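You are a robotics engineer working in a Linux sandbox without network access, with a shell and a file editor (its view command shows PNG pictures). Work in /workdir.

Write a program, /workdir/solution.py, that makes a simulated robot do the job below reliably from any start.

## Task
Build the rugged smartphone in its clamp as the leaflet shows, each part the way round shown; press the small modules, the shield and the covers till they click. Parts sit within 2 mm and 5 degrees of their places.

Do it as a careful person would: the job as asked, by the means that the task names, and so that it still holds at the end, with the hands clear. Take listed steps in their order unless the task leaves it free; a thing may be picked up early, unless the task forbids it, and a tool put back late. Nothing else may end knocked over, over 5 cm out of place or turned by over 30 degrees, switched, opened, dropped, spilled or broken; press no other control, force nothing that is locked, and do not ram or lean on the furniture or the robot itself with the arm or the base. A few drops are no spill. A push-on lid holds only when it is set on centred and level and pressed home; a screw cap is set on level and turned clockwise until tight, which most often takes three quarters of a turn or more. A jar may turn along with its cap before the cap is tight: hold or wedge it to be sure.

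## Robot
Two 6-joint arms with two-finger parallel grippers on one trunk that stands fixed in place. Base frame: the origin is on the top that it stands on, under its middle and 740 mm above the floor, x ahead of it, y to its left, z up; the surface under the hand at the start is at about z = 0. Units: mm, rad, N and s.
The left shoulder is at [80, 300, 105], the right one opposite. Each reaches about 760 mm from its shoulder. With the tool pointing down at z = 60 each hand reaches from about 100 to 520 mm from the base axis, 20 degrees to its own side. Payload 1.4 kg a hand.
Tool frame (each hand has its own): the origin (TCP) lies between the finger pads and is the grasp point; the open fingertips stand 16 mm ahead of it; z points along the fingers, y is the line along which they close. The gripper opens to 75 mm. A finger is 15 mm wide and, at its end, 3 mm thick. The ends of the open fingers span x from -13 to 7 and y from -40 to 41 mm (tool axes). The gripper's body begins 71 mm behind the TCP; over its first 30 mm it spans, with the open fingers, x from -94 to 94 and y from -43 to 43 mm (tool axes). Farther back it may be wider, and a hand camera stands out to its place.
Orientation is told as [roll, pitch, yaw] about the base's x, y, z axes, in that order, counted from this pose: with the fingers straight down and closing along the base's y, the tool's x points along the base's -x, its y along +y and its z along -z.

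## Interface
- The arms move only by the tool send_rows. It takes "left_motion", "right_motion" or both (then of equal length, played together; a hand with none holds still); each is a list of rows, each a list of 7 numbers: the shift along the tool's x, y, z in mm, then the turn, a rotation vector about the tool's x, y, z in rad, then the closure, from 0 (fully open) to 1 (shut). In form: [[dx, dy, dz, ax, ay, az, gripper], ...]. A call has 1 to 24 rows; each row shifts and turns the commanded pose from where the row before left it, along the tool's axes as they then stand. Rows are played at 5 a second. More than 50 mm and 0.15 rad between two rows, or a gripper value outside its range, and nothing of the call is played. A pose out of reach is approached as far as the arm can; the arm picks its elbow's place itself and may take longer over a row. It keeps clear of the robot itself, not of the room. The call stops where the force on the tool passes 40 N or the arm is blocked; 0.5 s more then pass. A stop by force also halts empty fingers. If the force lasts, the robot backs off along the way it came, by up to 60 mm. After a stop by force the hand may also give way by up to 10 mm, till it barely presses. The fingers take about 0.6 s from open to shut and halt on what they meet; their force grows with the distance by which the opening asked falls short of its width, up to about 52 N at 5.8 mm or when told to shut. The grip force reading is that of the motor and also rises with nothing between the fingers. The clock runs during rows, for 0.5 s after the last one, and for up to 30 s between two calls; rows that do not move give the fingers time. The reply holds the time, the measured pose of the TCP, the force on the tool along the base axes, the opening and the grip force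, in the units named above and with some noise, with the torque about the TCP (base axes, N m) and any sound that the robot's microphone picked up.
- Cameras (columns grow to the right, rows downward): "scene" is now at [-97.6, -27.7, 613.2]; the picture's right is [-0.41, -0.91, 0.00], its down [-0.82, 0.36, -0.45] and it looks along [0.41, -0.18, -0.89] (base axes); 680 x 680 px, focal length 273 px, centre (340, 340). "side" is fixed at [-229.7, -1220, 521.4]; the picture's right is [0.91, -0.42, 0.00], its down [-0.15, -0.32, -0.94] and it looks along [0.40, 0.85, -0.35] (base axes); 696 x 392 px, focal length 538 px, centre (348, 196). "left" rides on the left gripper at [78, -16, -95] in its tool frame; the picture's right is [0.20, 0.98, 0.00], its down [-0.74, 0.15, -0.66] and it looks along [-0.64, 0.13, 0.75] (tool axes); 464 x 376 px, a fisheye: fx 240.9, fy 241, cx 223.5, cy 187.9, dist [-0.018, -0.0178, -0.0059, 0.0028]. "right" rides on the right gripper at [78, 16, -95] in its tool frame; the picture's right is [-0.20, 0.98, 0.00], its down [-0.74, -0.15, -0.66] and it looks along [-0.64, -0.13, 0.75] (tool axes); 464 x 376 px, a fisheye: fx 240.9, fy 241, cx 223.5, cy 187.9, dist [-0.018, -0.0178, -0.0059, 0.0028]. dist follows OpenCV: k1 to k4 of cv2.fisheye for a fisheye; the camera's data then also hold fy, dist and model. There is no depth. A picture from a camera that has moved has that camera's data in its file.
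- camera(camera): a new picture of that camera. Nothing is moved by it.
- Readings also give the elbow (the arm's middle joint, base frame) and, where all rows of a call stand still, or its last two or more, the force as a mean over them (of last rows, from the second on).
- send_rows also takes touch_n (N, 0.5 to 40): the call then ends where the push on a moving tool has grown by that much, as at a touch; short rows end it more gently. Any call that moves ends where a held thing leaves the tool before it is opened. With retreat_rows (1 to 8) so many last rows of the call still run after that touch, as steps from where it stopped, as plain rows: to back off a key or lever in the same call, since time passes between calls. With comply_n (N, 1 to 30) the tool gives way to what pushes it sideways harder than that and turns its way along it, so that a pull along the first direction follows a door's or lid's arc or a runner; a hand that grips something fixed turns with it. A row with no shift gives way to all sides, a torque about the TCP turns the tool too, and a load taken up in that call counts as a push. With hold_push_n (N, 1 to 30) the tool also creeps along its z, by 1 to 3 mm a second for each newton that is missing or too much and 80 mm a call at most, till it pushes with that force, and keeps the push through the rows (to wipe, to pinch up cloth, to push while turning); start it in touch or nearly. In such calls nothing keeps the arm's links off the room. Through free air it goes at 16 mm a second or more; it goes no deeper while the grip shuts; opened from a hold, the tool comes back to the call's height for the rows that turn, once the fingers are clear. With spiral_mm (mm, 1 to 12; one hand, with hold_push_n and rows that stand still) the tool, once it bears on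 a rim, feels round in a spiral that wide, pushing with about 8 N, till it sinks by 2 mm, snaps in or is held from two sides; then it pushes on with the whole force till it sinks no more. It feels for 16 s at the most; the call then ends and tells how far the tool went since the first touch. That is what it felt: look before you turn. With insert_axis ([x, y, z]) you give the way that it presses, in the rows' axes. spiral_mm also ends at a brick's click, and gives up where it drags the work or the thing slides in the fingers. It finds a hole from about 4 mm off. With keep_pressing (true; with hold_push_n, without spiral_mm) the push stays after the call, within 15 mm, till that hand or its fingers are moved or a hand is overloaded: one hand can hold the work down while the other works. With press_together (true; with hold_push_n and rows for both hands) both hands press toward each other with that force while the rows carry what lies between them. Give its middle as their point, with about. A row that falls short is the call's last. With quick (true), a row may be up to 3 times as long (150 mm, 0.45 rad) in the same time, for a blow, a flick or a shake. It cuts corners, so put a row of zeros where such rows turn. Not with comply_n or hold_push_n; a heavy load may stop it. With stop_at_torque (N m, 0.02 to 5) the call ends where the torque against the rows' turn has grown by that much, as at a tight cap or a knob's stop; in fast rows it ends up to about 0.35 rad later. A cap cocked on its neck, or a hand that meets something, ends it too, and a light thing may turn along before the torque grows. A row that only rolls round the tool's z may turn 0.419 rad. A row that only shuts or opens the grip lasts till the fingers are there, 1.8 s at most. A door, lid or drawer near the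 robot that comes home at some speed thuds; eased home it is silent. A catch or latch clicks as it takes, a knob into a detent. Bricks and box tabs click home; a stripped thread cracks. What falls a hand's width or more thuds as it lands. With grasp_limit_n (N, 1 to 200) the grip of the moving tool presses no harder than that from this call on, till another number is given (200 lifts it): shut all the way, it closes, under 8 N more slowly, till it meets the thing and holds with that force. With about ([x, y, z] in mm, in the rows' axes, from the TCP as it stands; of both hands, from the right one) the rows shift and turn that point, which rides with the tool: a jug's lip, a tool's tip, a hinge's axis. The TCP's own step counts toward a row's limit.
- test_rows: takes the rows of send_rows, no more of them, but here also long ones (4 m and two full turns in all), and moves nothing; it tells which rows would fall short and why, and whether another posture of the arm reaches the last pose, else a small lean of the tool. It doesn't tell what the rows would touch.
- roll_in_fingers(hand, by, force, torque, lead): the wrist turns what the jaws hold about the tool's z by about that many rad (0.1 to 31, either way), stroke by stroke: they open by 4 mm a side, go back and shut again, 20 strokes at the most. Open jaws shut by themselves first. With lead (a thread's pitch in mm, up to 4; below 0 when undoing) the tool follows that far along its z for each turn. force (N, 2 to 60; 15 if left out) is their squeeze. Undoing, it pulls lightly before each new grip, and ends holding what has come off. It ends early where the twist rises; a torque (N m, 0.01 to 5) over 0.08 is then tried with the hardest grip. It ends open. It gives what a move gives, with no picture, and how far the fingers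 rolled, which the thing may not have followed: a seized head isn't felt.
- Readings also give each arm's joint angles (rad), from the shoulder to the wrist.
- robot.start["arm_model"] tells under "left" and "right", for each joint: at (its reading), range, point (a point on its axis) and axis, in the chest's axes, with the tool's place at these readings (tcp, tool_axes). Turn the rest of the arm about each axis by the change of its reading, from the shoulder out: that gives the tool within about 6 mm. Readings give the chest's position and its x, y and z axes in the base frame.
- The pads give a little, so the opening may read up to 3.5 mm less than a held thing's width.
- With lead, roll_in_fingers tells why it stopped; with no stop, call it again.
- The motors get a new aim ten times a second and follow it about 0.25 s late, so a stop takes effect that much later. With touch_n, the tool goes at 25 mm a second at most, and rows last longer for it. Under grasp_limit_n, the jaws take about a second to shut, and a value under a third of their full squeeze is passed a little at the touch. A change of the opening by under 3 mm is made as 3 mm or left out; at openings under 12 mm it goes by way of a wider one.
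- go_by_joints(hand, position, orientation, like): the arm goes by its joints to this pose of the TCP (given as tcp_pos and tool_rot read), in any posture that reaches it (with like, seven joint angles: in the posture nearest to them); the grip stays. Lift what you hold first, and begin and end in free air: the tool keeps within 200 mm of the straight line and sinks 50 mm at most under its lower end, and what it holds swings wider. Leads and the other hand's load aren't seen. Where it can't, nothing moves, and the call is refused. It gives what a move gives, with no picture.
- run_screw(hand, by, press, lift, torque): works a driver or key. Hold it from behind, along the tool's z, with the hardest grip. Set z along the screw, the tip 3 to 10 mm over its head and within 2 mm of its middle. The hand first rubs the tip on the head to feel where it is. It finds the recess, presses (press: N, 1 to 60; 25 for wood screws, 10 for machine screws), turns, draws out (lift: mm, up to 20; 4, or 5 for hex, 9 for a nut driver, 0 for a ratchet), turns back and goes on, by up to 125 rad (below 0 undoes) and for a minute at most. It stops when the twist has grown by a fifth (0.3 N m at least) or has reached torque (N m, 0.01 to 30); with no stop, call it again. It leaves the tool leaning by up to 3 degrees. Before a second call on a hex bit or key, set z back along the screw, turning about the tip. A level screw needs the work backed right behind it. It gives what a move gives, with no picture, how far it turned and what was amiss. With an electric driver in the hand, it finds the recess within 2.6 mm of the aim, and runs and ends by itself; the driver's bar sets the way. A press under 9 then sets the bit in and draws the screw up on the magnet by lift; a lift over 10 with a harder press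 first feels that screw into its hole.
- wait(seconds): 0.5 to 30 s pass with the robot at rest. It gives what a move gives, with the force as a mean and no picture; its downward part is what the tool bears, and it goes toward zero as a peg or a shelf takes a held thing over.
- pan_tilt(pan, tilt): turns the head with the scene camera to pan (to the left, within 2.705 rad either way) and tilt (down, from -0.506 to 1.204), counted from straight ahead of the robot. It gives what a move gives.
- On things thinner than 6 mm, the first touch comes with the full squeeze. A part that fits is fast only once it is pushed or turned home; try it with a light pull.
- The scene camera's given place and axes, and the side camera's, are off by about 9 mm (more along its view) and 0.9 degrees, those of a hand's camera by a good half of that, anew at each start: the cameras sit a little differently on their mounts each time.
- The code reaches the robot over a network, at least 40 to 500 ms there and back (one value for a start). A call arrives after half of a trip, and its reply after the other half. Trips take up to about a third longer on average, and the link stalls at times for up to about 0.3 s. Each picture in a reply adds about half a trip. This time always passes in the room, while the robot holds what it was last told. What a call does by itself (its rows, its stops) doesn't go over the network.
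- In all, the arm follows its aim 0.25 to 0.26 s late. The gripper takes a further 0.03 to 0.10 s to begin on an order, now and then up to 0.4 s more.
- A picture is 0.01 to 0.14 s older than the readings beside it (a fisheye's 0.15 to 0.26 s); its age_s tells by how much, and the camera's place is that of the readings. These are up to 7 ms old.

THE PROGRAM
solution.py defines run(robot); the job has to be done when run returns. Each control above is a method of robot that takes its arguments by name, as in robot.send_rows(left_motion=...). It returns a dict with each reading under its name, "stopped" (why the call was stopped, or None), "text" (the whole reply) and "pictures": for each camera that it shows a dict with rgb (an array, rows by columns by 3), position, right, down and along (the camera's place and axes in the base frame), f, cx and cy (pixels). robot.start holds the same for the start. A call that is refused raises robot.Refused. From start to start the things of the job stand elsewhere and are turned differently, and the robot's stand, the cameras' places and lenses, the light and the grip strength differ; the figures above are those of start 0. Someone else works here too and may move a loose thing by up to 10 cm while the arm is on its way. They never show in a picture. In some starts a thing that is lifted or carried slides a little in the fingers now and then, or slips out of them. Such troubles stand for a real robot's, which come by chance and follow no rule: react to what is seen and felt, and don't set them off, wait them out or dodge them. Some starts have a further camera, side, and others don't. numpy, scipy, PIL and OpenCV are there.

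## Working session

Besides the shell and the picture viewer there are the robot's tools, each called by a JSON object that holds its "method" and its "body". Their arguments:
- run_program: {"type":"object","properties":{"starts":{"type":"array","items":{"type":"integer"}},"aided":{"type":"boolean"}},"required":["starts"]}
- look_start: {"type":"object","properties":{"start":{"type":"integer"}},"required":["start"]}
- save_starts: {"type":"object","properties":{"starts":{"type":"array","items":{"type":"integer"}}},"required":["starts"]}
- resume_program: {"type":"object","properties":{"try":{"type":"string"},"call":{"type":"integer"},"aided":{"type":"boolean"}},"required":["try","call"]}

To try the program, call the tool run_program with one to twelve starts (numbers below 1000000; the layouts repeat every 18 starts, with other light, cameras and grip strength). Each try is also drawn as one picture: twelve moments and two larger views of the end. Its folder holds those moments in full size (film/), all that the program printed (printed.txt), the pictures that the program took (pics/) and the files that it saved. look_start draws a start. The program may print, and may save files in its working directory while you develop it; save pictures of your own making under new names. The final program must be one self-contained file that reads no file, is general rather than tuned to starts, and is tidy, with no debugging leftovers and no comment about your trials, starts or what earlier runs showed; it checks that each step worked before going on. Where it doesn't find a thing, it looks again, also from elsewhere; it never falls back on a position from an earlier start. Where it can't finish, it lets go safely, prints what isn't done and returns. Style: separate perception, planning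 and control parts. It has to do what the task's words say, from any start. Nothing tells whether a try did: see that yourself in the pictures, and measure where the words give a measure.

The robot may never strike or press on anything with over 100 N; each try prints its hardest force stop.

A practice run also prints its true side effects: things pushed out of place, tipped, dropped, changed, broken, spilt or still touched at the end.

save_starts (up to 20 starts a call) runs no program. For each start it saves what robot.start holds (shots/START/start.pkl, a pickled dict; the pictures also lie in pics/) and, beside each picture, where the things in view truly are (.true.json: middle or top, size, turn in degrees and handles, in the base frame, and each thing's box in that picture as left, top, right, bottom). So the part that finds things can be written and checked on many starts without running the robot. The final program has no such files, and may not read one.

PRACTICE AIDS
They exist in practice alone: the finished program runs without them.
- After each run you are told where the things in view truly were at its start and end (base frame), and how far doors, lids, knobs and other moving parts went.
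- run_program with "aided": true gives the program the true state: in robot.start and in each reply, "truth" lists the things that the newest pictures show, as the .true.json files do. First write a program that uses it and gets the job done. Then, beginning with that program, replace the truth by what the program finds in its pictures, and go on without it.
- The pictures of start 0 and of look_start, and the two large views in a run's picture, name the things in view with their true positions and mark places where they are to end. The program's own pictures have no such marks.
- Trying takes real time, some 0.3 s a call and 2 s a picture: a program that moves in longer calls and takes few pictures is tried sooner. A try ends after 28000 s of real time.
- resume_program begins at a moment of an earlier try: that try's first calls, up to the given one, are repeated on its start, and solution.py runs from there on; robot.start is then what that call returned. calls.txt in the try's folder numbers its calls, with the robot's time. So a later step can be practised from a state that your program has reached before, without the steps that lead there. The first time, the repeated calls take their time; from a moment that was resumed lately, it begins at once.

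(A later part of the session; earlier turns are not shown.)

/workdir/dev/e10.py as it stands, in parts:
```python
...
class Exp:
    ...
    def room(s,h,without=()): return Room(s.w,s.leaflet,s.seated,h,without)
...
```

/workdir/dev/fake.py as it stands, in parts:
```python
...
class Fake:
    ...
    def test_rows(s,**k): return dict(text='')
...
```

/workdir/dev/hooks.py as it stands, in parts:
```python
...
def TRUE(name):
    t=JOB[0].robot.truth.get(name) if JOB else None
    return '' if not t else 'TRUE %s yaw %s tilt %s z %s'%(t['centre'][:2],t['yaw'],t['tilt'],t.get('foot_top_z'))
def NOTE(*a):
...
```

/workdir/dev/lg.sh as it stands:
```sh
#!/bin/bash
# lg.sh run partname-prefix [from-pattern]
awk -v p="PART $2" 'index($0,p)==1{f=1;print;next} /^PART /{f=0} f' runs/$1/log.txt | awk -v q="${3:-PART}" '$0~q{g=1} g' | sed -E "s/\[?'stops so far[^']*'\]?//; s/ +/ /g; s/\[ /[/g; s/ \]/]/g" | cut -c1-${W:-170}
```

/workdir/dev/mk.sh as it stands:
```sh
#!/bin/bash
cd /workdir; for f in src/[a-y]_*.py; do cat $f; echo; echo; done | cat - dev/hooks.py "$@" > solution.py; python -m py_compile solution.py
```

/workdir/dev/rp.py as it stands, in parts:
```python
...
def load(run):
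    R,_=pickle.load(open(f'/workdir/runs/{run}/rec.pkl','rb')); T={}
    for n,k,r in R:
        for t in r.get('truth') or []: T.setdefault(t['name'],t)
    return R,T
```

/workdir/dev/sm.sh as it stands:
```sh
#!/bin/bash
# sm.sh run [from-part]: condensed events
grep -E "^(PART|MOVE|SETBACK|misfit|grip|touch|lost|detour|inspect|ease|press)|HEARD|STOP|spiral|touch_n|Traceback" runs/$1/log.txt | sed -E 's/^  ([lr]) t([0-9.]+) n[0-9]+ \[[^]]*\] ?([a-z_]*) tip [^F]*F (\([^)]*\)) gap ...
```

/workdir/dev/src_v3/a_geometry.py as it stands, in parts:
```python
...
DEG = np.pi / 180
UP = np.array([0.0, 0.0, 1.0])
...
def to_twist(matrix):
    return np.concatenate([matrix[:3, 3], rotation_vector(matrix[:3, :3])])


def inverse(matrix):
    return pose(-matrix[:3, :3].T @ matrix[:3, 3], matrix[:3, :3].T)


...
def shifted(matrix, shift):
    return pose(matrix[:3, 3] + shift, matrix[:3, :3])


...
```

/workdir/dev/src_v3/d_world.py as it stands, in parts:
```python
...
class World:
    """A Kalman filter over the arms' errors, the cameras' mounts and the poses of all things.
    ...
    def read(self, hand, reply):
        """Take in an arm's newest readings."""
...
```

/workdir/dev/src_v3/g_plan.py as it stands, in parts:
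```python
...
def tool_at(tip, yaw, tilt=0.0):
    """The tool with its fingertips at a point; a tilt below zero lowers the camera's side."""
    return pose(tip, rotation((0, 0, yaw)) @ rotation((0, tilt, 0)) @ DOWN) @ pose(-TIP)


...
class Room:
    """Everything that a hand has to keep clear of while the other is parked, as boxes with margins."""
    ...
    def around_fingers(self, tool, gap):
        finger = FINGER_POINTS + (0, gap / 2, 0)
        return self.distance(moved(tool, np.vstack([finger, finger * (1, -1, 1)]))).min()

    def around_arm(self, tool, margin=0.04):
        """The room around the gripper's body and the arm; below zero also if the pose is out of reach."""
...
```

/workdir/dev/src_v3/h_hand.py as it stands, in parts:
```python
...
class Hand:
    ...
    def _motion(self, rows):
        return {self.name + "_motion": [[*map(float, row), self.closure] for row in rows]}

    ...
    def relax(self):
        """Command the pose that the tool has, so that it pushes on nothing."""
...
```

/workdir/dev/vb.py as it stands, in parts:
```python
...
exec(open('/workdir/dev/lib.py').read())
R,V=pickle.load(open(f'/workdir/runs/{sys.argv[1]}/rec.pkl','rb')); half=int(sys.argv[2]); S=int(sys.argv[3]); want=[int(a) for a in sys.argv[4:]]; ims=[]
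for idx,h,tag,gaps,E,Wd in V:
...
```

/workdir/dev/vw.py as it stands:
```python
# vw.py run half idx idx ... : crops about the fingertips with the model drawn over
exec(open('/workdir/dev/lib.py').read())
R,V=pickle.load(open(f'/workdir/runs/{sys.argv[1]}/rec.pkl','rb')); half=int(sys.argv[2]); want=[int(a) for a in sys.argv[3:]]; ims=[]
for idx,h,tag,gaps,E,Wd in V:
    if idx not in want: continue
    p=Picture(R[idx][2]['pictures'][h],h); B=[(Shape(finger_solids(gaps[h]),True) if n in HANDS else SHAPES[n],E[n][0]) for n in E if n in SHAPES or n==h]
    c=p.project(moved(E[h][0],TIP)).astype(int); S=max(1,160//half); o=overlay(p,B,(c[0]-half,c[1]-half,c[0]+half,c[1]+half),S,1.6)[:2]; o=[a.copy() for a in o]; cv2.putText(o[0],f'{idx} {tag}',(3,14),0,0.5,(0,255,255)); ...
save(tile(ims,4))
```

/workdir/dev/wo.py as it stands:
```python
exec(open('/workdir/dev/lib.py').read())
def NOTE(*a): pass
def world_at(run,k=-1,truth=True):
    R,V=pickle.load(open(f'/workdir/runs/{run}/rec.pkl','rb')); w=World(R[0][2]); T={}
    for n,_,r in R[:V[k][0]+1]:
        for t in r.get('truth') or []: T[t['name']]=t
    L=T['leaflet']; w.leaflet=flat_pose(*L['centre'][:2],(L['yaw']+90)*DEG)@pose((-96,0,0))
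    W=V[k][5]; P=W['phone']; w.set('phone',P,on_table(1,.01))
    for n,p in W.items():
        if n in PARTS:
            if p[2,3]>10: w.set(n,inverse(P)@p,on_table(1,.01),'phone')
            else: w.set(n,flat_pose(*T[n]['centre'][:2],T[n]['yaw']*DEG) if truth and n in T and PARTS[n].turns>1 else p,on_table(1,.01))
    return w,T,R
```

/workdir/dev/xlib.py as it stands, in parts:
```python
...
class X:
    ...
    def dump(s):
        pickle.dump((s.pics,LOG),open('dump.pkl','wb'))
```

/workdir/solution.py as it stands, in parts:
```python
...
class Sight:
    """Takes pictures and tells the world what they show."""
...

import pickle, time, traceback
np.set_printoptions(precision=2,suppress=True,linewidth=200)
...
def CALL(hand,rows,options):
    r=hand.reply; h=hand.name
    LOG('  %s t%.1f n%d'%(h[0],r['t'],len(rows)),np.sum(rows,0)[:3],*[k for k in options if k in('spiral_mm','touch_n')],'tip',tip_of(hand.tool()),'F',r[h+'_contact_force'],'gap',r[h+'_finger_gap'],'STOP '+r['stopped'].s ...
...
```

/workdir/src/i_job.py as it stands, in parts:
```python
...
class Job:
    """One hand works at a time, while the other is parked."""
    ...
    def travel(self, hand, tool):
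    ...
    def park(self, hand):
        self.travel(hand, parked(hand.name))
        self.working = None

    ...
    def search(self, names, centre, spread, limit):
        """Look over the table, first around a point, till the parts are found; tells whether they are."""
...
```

View /workdir/runs/020_start43/film.png

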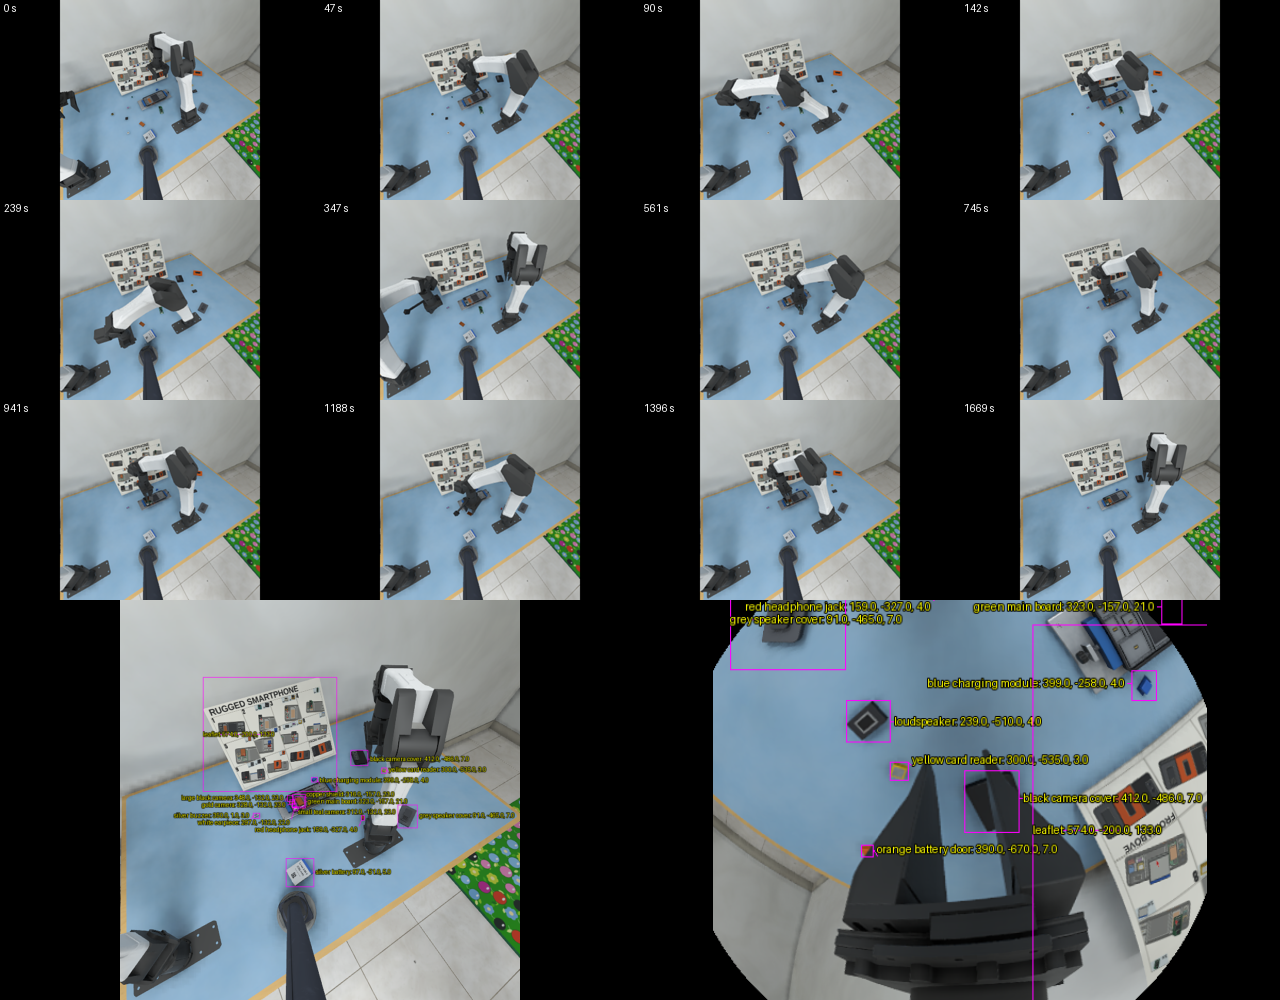

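```bash
cd /workdir && python - <<'EOF'
import json,glob,numpy as np
for s in range(18):
    T={}
    for f in glob.glob(f'/workdir/shots/{s}/pics/*.true.json'):
        for t in json.load(open(f))['things']: T[t['name']]=t
    o=[]
    for n,t in T.items():
        x,y=t['centre'][:2]; r=min(np.hypot(x-60,y-300),np.hypot(x-60,y+300)); m=np.hypot(x,y)
        if r<150 or m<115: o.append('%s(%d,%d) r%d m%d'%(n.split()[-1],x,y,r,m))
    print(s,o)
EOF
dev/lg.sh 020_start49 red | grep -E "barred|MOVE|detour" | tr '\n' ';' | cut -c1-900
```

```text
0 ['door(174,-348) r123 m389']
1 ['board(128,168) r148 m211', 'door(187,-231) r144 m297', 'shield(199,293) r139 m354']
2 []
3 ['battery(192,316) r132 m369']
4 []
5 ['module(153,-214) r126 m263']
6 ['loudspeaker(97,-185) r120 m208']
7 ['battery(97,-51) r251 m109', 'jack(159,-327) r102 m363']
8 ['shield(62,56) r244 m83']
9 []
10 []
11 ['battery(160,230) r122 m280', 'cover(107,14) r289 m107']
12 ['battery(125,184) r132 m222']
13 ['camera(58,63) r237 m85', 'loudspeaker(193,-365) r148 m412', 'jack(78,-166) r135 m183']
14 ['camera(185,271) r128 m328', 'camera(82,2) r298 m82', 'cover(116,-161) r149 m198']
15 ['camera(147,180) r148 m232']
16 ['jack(133,201) r123 m241']
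17 []
barred (right y 0) 0.00;barred (right y 2) 0.00;barred (right y 0) -0.12;barred (right y 2) -0.12;barred (right y 0) 0.15;barred (right y 2) 0.15;barred (left y 2) -0.12;barred (right y 0) -0.24;barred (right y 2) -0.24;barred (left y 0) -0.12;barred (left y 0) -0.24;barred (right y 0) 0.30;barred (right y 2) 0.30;barred (left y 2) -0.24;detour 0.36 1.26;barred (right x 1) 0.15;detour 0.63 1.26;barred (right y 0) -0.36;detour 0.63 1.26;barred (right y 2) -0.36;detour 0.63 1.62;barred (left x 3) -0.24;detour 0.74 1.85;MOVE red headphone jack (right x 1) 0.30 spot;MOVE red headphone jack (right y 0) 0.00 place;
```

```bash
cd /workdir && cat > /tmp/probe.py <<'EOF'


def run(robot):
    job=Job(robot); w=job.world; hand=job.hands['right']; out=[]
    w.values['right','joints']*=0
    for h in job.hands.values(): h.relax(); job.park(h)
    foot=w.chains['right'].points[0]*(1,1,0)
    for hd in (-15,-70,30,65):
        d=np.array([np.cos(hd*DEG),np.sin(hd*DEG),0])
        job.travel(hand,tool_at(foot+230*d+70*UP,hd*DEG))
        for yaw in range(-120,121,20):
            for tilt in (-0.48,-0.24,0,0.15,0.3,0.45,0.6):
                a=tool_at(foot+230*d+2*UP,(hd+yaw)*DEG,tilt); b=shifted(a,-170*d)
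                C=[hand.command,shifted(a,68*UP),a,b]
                rows=[to_twist(inverse(p)@q) for p,q in zip(C,C[1:])]
                out.append((hd,yaw,tilt,robot.test_rows(**hand._motion(rows))['text']))
    pickle.dump((robot.start,out),open('probe.pkl','wb'))
EOF
dev/mk.sh /tmp/probe.py
```

```text
(no output)
```

{"method": "run_program", "body": {"starts": [7], "aided": true}}

```text
start 7: the program ran to its end; ended at 67 s after 372 calls; force stops 0; side effects: none; picture: runs/021_start7/film.png
truly, at the start (base frame, mm): green main board middle [223.0, -198.0, 4.0], turned -106.0 degrees; silver battery middle [97.0, -51.0, 5.0], turned -173.0 degrees; large black camera middle [275.0, 36.0, 4.0], turned -110.0 degrees; gold camera middle [353.0, 112.0, 4.0], turned 3.0 degrees; small teal camera middle [426.0, -57.0, 4.0], turned -7.0 degrees; loudspeaker middle [239.0, -510.0, 4.0], turned 81.0 degrees; blue charging module middle [399.0, -258.0, 4.0], turned 22.0 degrees; yellow card reader middle [300.0, -535.0, 3.0], turned -68.0 degrees; silver buzzer middle [350.0, 1.0, 3.0], turned 96.0 degrees; red headphone jack middle [159.0, -327.0, 4.0], turned -45.0 degrees; black camera cover middle [412.0, -486.0, 7.0], turned -109.0 degrees; grey speaker cover middle [91.0, -465.0, 7.0], turned 27.0 degrees; orange battery door middle [390.0, -670.0, 7.0], turned 140.0 degrees; copper shield middle [189.0, -39.0, 3.0], turned -64.0 degrees; leaflet middle [574.0, -200.0, 133.0], turned -90.0 degrees
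truly, at the end (base frame, mm): green main board middle [223.0, -198.0, 4.0], turned -106.0 degrees; silver battery middle [97.0, -51.0, 5.0], turned -173.0 degrees; large black camera middle [275.0, 36.0, 4.0], turned -110.0 degrees; gold camera middle [353.0, 112.0, 4.0], turned 3.0 degrees; small teal camera middle [426.0, -57.0, 4.0], turned -7.0 degrees; white earpiece middle [178.0, 58.0, 4.0], turned -92.0 degrees; loudspeaker middle [239.0, -510.0, 4.0], turned 81.0 degrees; blue charging module middle [399.0, -258.0, 4.0], turned 22.0 degrees; yellow card reader middle [300.0, -535.0, 3.0], turned -68.0 degrees; silver buzzer middle [350.0, 1.0, 3.0], turned 96.0 degrees; red headphone jack middle [159.0, -327.0, 4.0], turned -45.0 degrees; black camera cover middle [412.0, -486.0, 7.0], turned -109.0 degrees; grey speaker cover middle [91.0, -465.0, 7.0], turned 27.0 degrees; orange battery door middle [390.0, -670.0, 7.0], turned 140.0 degrees; copper shield middle [189.0, -39.0, 3.0], turned -64.0 degrees; leaflet middle [574.0, -200.0, 133.0], turned -90.0 degrees
```

```bash
cd /workdir && cat > /tmp/t.py <<'EOF'
exec(open('/workdir/dev/wo.py').read())
st,out=pickle.load(open('runs/021_start7/probe.pkl','rb')); w=World(st); w.values['right','joints']*=0; room=Room(w,'right'); foot=w.chains['right'].points[0]*(1,1,0)
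print(out[40][3][:300])
tab=collections.defaultdict(str)
for hd,yaw,tilt,t in out:
    m=re.search(r'row 3: ([^;]*); short by ([\d.]+) mm',t)
    v='  ?' if not m and 'short' in t else ' 60' if not m else '%3d'%(60+float(m[2]))
    v+=' ' if not m or 'meet' in m[1] else 'j'
    d=np.array([np.cos(hd*DEG),np.sin(hd*DEG),0]); mine=230
    for r in range(230,58,-3):
        tool=tool_at(foot+r*d+2*UP,(hd+yaw)*DEG,tilt)
        if room.around_arm(tool,0.0)<0 or room.around_fingers(tool,20)<0: break
        mine=r
    tab[hd,yaw]+=' %s/%3d'%(v,mine)
for k,v in tab.items():
    if k[0] in(-15,65): print('%4d %4d'%k,v)
EOF
OMP_NUM_THREADS=1 python /tmp/t.py
```

```text
right hand would fall short: row 3 (row 3: the arm would meet the robot's body; short by 22.0 mm and 0.0 rad; no clear posture reaches the last pose from here; it does with the tool turned by [-0.192, 0.14, 0.122] rad about the base axes)
 -15 -120    ? /230   ? /230 151 /113 166 /116 173 /110 175 /113 166 /110
 -15 -100  147j/152 138 / 95 138 / 95 138 / 98 141 / 95 141 / 98 140 /101
 -15  -80  133 / 95 133 / 98 130 / 98 125 / 92 118 / 92 112 / 92 114 / 89
 -15  -60  136 /116 130 /110 116 /104 102 /104  94 / 98  95 / 92  95 / 89
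 -15  -40  124 /146 112 /146  92 /131  89 /119  86 /107  82 / 98   ? / 89
 -15  -20  153 /191 152 /176 125 /149 108 /131  94 /113  82 /101   ? / 89
 -15    0  208 /203 194 /185 162 /155 142 /134 125 /116 104 /104   ? / 89
 -15   20  201 /191 192 /176 163 /149 145 /131 129 /113 112 /101   ? / 89
 -15   40  164 /146 150 /146 138 /134 134 /119 125 /107 113 / 98   ? / 89
 -15   60  132 /119 128 /110 115 /113 103 /110 100 / 98 104 / 92 100 / 89
 -15   80  133 / 95 132 /101 127 / 95 122 / 95 114 / 92 103 / 86  97 / 89
 -15  100  144j/152 138 / 95 136 / 95 131 / 98 127 / 95 125 / 92 117 / 89
 -15  120    ? /230   ? /230 154 /113 150 /116 140 /110 142 /113 135 /110
  65 -120    ? /230   ? /230 162 /125 163 /125 166 /122 168 /122 170 /122
  65 -100  159 /230 160 /125 159 /125 158 /125 155 /125 149 /125 146 /125
  65  -80  170 /230 159 /125 145 /122 133 /119 125 /119 110 /119  86 /119
  65  -60  165 /125 140 /119 116 /113 101 /110  82 /110  65 /110  60 /110
  65  -40  139 /146 111 /146  91 /131  85 /119  81 /107  76 /107   ? /107
  65  -20  220 /191 153 /176 124 /149 108 /131  96 /113  86 /113   ? /113
  65    0  221 /203 199 /185 166 /155 146 /134 126 /116 103 /116   ? /116
  65   20  202 /191 194 /176 165 /149 144 /131 127 /119 110 /119   ? /119
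  65   40  172 /146 157 /146 146 /134 138 /125 135 /125 130 /125   ? /164
  65   60  167 /122 165 /125 160 /122 155 /122 150 /161   ? /200   ? /230
  65   80  154 /125 156 /125 156 /125 157 /125 159 /224 197 /230   ? /230
  65  100  156 /152 164 /119 170 /125 169 /128 170 /230 227 /230   ? /230
  65  120    ? /230   ? /230 185 /122 199 /128 205 /128   ? /230   ? /230
```

```bash
cd /workdir && W=150 dev/sm.sh 020_start43 green | grep -v -E "^(touch|insp|direct)" | head -64
```

```text
PART green main board
MOVE green main board (right x 1) 0.00 place
grip [-0.19 -0.71 -0.18] -1.20
   r 610.2 spiral_mm (-1.80 -2.10 11.10)
mf 0.76 1.88 2.90 TRUE [326, -157] yaw -90 tilt 2 z [18, 28]
   r 636.2 spiral_mm (-3.80 -4.80 8.00)
mf 0.42 1.81 0.82 TRUE [325, -157] yaw -90 tilt 2 z [18, 28]
   r 666.8 spiral_mm (1.70 -0.60 11.10)
mf 0.58 0.28 0.52 TRUE [325, -157] yaw -90 tilt 0 z [18, 25]
mf 0.68 0.32 1.44 TRUE [325, -157] yaw -90 tilt 0 z [18, 25]
PART copper shield
MOVE copper shield (right x 1) 0.00 place
grip [-0.25 0.04 -0.53] -0.80
   r 738.2 spiral_mm (2.10 0.80 11.80)
mf 1.53 -1.35 1.67 TRUE [319, -156] yaw -90 tilt 9 z [19, 31]
   r 771.7 spiral_mm (2.80 1.90 10.80)
mf 1.88 -0.49 0.34 TRUE [316, -157] yaw -90 tilt 12 z [19, 33]
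mf 0.83 3.19 8.04 TRUE [320, -157] yaw -90 tilt 9 z [19, 30]
MOVE copper shield (right x 1) 0.00 place
grip [-0.3 0.3 -0.33] -1.20
   r 828.5 spiral_mm (0.60 -1.70 9.10)
mf 1.76 1.79 2.62 TRUE [322, -157] yaw -89 tilt 7 z [20, 31]
   r 861 spiral_mm (-2.60 -0.70 11.60)
mf 0.50 2.54 0.84 TRUE [320, -157] yaw -89 tilt 9 z [20, 31]
   r 888.2 spiral_mm (-1.30 -1.00 10.10)
mf 0.61 3.46 0.41 TRUE [322, -157] yaw -89 tilt 9 z [21, 32]
MOVE copper shield (right x 3) 0.00 place
grip [0.27 -0.42 0.] -1.20
   r 965.1 spiral_mm (-0.80 -1.20 10.00)
mf 0.88 -0.76 1.41 TRUE [319, -157] yaw 90 tilt 9 z [20, 31]
   r 1002.4 spiral_mm (-0.60 0.20 12.20)
mf 1.11 2.43 1.05 TRUE [321, -157] yaw 90 tilt 8 z [21, 32]
   r 1031.2 spiral_mm (-0.40 -0.30 10.00)
mf 1.20 2.90 1.37 TRUE [321, -157] yaw 91 tilt 7 z [20, 31]
MOVE copper shield (right y 0) 0.00 place
grip [-0.47 0.22 0.32] -1.20
   r 1101.3 spiral_mm (-1.70 -1.40 12.30)
mf 0.37 2.79 1.19 TRUE [318, -158] yaw 89 tilt 2 z [24, 31]
   r 1128.8 spiral_mm (-0.50 2.30 10.80)
mf 0.50 2.76 1.68 TRUE [318, -158] yaw 89 tilt 2 z [24, 31]
   r 1163.2 spiral_mm (-1.10 2.00 10.90)
mf 0.27 2.60 1.65 TRUE [318, -157] yaw 89 tilt 2 z [24, 31]
MOVE copper shield (right y 2) 0.00 place
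grip [0.31 -0.12 0.7] -1.20
   r 1244 spiral_mm (-2.40 -0.80 9.10)
mf 0.64 3.55 1.89 TRUE [318, -157] yaw -89 tilt 6 z [24, 32]
   r 1273.1 spiral_mm (-4.80 -0.20 9.80)
mf 1.27 2.67 0.24 TRUE [319, -157] yaw -90 tilt 5 z [23, 32]
   r 1312.8 spiral_mm (-0.30 2.50 10.40)
mf 0.77 2.13 0.82 TRUE [318, -157] yaw -89 tilt 5 z [23, 32]
MOVE copper shield (right x 3) 0.00 place
grip [0.33 0.18 0.42] -1.20
   r 1395.9 spiral_mm (-1.00 -1.90 9.10)
mf 1.32 1.36 7.62 TRUE [319, -157] yaw 90 tilt 11 z [19, 32]
   r 1422.8 spiral_mm (0.90 0.30 10.30)
mf 3.89 0.76 6.10 TRUE [316, -157] yaw 90 tilt 3 z [21, 29]
   r 1449.1 spiral_mm (-1.40 -0.80 10.50)
mf 2.29 3.02 1.90 TRUE [319, -155] yaw 90 tilt 4 z [24, 32]
MOVE copper shield (right x 1) 0.00 place
grip [-0.35 0.56 -0.64] -0.80
   r 1525.7 spiral_mm (-1.40 -3.10 8.80)
mf 1.45 0.40 6.69 TRUE [319, -157] yaw -90 tilt 9 z [20, 31]
   r 1529.2  (0.90 -1.00 0.30) STOP the force on the tool passed its limit at 40 N (the readings
   r 1556.2 spiral_mm (0.60 -0.20 11.00)
```

```bash
cd /workdir && dev/lg.sh 020_start43 copper | grep -E "^look|spiral|misfit|copper|wider|taken" | head -48 | cut -c1-100 | tr '\n' ';' | sed 's/copper shield//g; s/look right/\nL/g; s/ fit //g'
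```

```text
PART ;MOVE  (right x 1) 0.00 place;
L  #437;inspect  ((0.38 0.81 0.99 1.00)) (1.76 0.00); sup 0.81 n 162 sur 23.8 ;
L  #439; sup 0.79 n 186 sur 1.4 ;
L  #444; sup 0.71 n 194 sur 2.9 ;
L  #447; sup 0.71 n 195 sur 3.0 ;
L  #451; sup 0.73 n 174 sur 3.1 ;wider sup 0.74 n 174 sur 1.8 ;wider sup 0.74 n 174 sur 0.9 ;wider sup 0.73 n 176 sur 0.3 ; taken [0. 0. 0. 0. 0. 0.] [0. 0. 0. 0. 0. 0.];grip  [-0.25 0.04 -0.53] -0.80;
L  #453; sup 0.74 n 175 sur 1.4 ;wider sup 0.77 n 175 sur 0.4 ;wider sup 0.77 n 174 sur 0.2 ;wider sup 0.76 n 174 sur 0.1 ; taken [0. 0. 0. 0. 0. 0.] [0. 0. 0. 0. 0. 0.];
L  #455; sup 0.56 n 175 sur 7.7 ;wider sup 0.65 n 161 sur 3.4 ;wider sup 0.66 n 167 sur 5.9 ;wider sup 0.60 n 171 sur 3.5 ;
L  #461; sup 0.49 n 177 sur 2.5 ;wider sup 0.49 n 177 sur 3.0 ;wider sup 0.58 n 162 sur 2.4 ;wider sup 0.53 n 168 sur 3.9 ;
L  #465; sup 0.55 n 159 sur 1.7 ;wider sup 0.57 n 165 sur 2.6 ;wider sup 0.59 n 165 sur 4.0 ;wider sup 0.52 n 171 sur 1.6 ; r t738.2 n2 [0. 0. 0.] spiral_mm tip [314.95 -165.34 20.96] F (2.10 0.80 11.80) gap 20.20 ;
L  #477; sup 0.62 n 116 sur 5.8 ;wider sup 0.66 n 144 sur 8.2 ;wider sup 0.70 n 171 sur 2.4 ;wider sup 0.66 n 155 sur 2.5 ; taken [0. 0. 0. 0. 0. 0.] [0. 0. 0. 0. 0. 0.];misfit  1.53 -1.35 1.67 TRUE [319.0, -156.0] yaw -90.0 tilt 9 z [19.0, 31.0];
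L  #486;
```

```bash
cd /workdir && python dev/vw.py 020_start43 40 453 455 461 465 477 486
```

```text
(no output)
```

View /workdir/dev/v/z0.png

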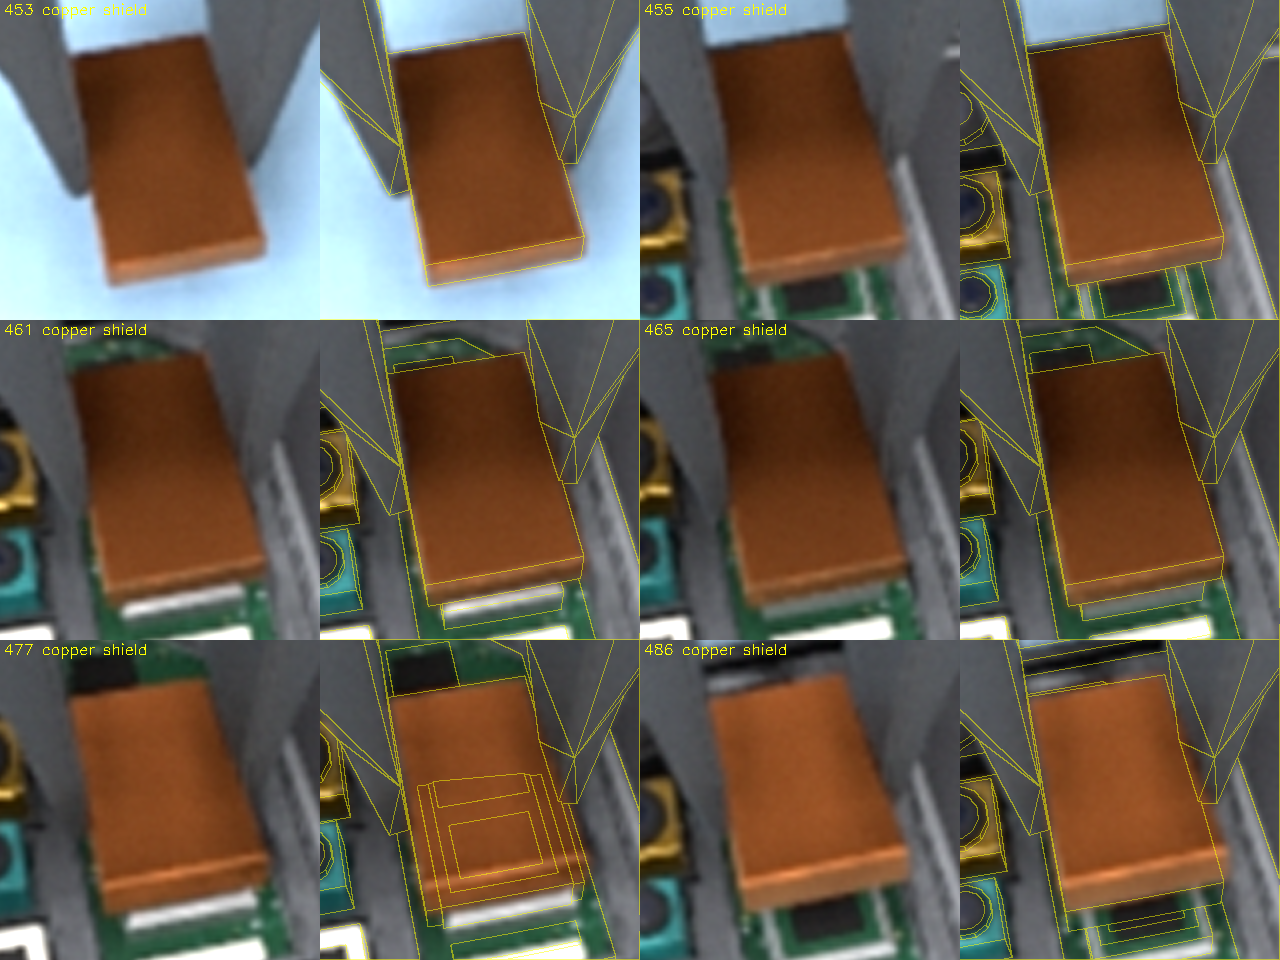

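```bash
cd /workdir && cat > dev/th.py <<'EOF'
# th.py run name...: history of the truth
import pickle,sys
R,V=pickle.load(open(f'/workdir/runs/{sys.argv[1]}/rec.pkl','rb')); last={}
for i,(n,k,r) in enumerate(R):
    for t in r.get('truth') or []:
        if any(a in t['name'] for a in sys.argv[2:]):
            s='%s y%d t%d z%s'%([int(x) for x in t['centre']],t['yaw'],t['tilt'],[int(x) for x in t['foot_top_z']])
            if s!=last.get(t['name']): print('#%d t%.0f'%(i,r.get('t',0)),t['name'].split()[-1],s.replace(', ',','),end='; ')
            last[t['name']]=s
print()
EOF
python dev/th.py 020_start43 board; dev/lg.sh 020_start43 copper | grep -E "^look|green" | grep -B1 green | tr '\n' ' ' | sed 's/look right copper shield//g; s/fit green main board//g; s/-- //g' | cut -c1-1500; python - <<'EOF'
exec(open('/workdir/dev/lib.py').read())
R,V=pickle.load(open('/workdir/runs/020_start43/rec.pkl','rb'))
print()
for idx,h,tag,gaps,E,W in V[100::14]:
    if 'green main board' in W: print(idx,to_twist(inverse(W['phone'])@W['green main board'])[:3],end=' ')
EOF
```

```text
#0 t0 board [223,-198,4] y-106 t0 z[0,7]; #383 t576 board [223,-199,4] y-106 t0 z[0,7]; #385 t578 board [223,-199,21] y-106 t0 z[18,25]; #387 t582 board [325,-158,44] y-91 t0 z[41,48]; #389 t584 board [326,-158,33] y-90 t0 z[29,36]; #391 t586 board [327,-157,25] y-90 t0 z[21,28]; #392 t587 board [326,-157,24] y-90 t0 z[20,28]; #394 t589 board [324,-157,25] y-90 t0 z[21,28]; #395 t590 board [325,-157,25] y-90 t0 z[22,29]; #396 t590 board [325,-157,26] y-90 t0 z[22,29]; #398 t592 board [326,-157,26] y-90 t0 z[22,29]; #400 t610 board [326,-157,23] y-90 t2 z[18,27]; #401 t611 board [326,-157,23] y-90 t2 z[18,28]; #403 t613 board [326,-157,31] y-89 t2 z[26,35]; #405 t615 board [327,-156,37] y-90 t2 z[33,41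]; #406 t615 board [326,-156,33] y-90 t1 z[30,37]; #408 t617 board [326,-157,26] y-90 t2 z[22,30]; #411 t636 board [326,-157,23] y-90 t2 z[18,27]; #412 t637 board [325,-157,23] y-90 t2 z[18,28]; #414 t639 board [325,-157,31] y-90 t2 z[26,35]; #417 t641 board [326,-156,30] y-90 t1 z[26,35]; #418 t642 board [326,-156,28] y-90 t1 z[24,32]; #419 t643 board [324,-157,26] y-90 t0 z[22,30]; #421 t644 board [324,-157,26] y-90 t0 z[22,29]; #422 t645 board [325,-158,25] y-90 t0 z[21,29]; #424 t646 board [327,-157,26] y-90 t1 z[22,30]; #425 t647 board [326,-157,25] y-90 t1 z[21,29]; #427 t649 board [326,-157,25] y-90 t0 z[21,29]; #428 t667 board [325,-157,22] y-90 t0 z[18,25]; #475 t738 board [323,-157,21] y-90 t1 z[17,25]; 
 #477   sup 0.72 n 182 sur 104.4 REJECTED  #580   sup 0.70 n 582 sur 118.6 REJECTED  #587   sup 0.65 n 669 sur 134.5 REJECTED  #677   sup 0.79 n 211 sur 28.3   #740   sup 0.76 n 590 sur 74.0 REJECTED  #747   sup 0.69 n 666 sur 84.4 REJECTED  #838   sup 0.79 n 327 sur 12.1   #840   sup 0.77 n 319 sur 1.8   #850   sup 0.75 n 370 sur 6.4   #852   sup 0.76 n 378 sur 1.1   #911   sup 0.75 n 586 sur 57.8 REJECTED  #913   sup 0.69 n 584 sur 63.2 REJECTED  #921   sup 0.68 n 560 sur 60.8 REJECTED  #924   sup 0.71 n 507 sur 62.7 REJECTED  #927   sup 0.69 n 495 sur 64.0 REJECTED  #929   sup 0.71 n 605 sur 62.3 REJECTED 

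388 [-41.96   0.15  41.2 ] 439 [-43.56  -0.63  18.33] 510 [-43.56  -0.63  18.28] 566 [-43.56  -0.64  18.28] 618 [-43.56  -0.65  18.29] 679 [-43.35   0.14  16.1 ] 724 [-43.34   0.17  16.1 ] 777 [-43.33   0.19  16.09] 840 [-43.22   0.25  15.98] 885 [-43.15   0.16  16.18] 942 [-43.15   0.15  16.18] 1007 [-43.15   0.15  16.19] 
```

```bash
cd /workdir && nproc; df -h . | tail -1; du -sh runs; ls runs/020_start43; cat > dev/snap.py <<'EOF'
# snap.py run: replays a run with its own program and stores the world before each look
import pickle,sys,os,copy
run_=sys.argv[1]; R,V=pickle.load(open(f'/workdir/runs/{run_}/rec.pkl','rb'))
src=open(sys.argv[2]).read().split('import pickle, time, traceback')[0]
exec(src)
def NOTE(*a): pass
TRACE=CALL=NOTE
class Rb:
    class Refused(Exception): pass
    start=R[0][2]; i=0
    def __getattr__(s,n):
        def f(**k):
            Rb.i+=1; assert R[Rb.i][0]==n,(Rb.i,n,R[Rb.i][0]); return R[Rb.i][2]
        return f
S={}; _l=Sight.look
def look(s,h,focus=None,anew=False):
    S[Rb.i+1]=(pickle.dumps(s.world),h,focus,anew); return _l(s,h,focus,anew)
Sight.look=look
try: run(Rb())
except Exception as e: print('ERR',repr(e))
pickle.dump(S,open(f'/workdir/runs/{run_}/snap.pkl','wb')); print(run_,len(S),Rb.i,len(R))
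EOF
cp -r src dev/src_v4; dev/mk.sh; cp solution.py dev/sol_020.py; for s in 43 52 50; do OMP_NUM_THREADS=1 python dev/snap.py 020_start$s dev/sol_020.py 2>&1 | tail -1 & done; wait
```

```text
2
/dev/vda        252G  8.1G   74G  10% /
6.0G	runs
calls.txt
film
film.png
log.txt
pics
printed.txt
rec.pkl
solution.py
020_start52 183 685 686
020_start50 210 836 837
020_start43 263 1054 1055
```

```bash
cd /workdir && diff -rq src dev/src_v4; ls runs/020_start*/snap.pkl; cat dev/ed.py
```

```text
runs/020_start43/snap.pkl
runs/020_start50/snap.pkl
runs/020_start52/snap.pkl
def sub(f,a,b,n=1):
    s=open(f).read(); assert s.count(a)>=1,(f,a); assert n!=1 or s.count(a)==1,(f,a,s.count(a)); open(f,'w').write(s.replace(a,b))
def between(f,a,b,new):
    s=open(f).read(); i=s.index(a); j=s.index(b,i); open(f,'w').write(s[:i]+new+s[j:])
A,B,C,D,E,F,G,H,I=['/workdir/src/'+n+'.py' for n in 'a_geometry b_shapes c_vision d_world e_find f_sight g_plan h_hand i_job'.split()]
```

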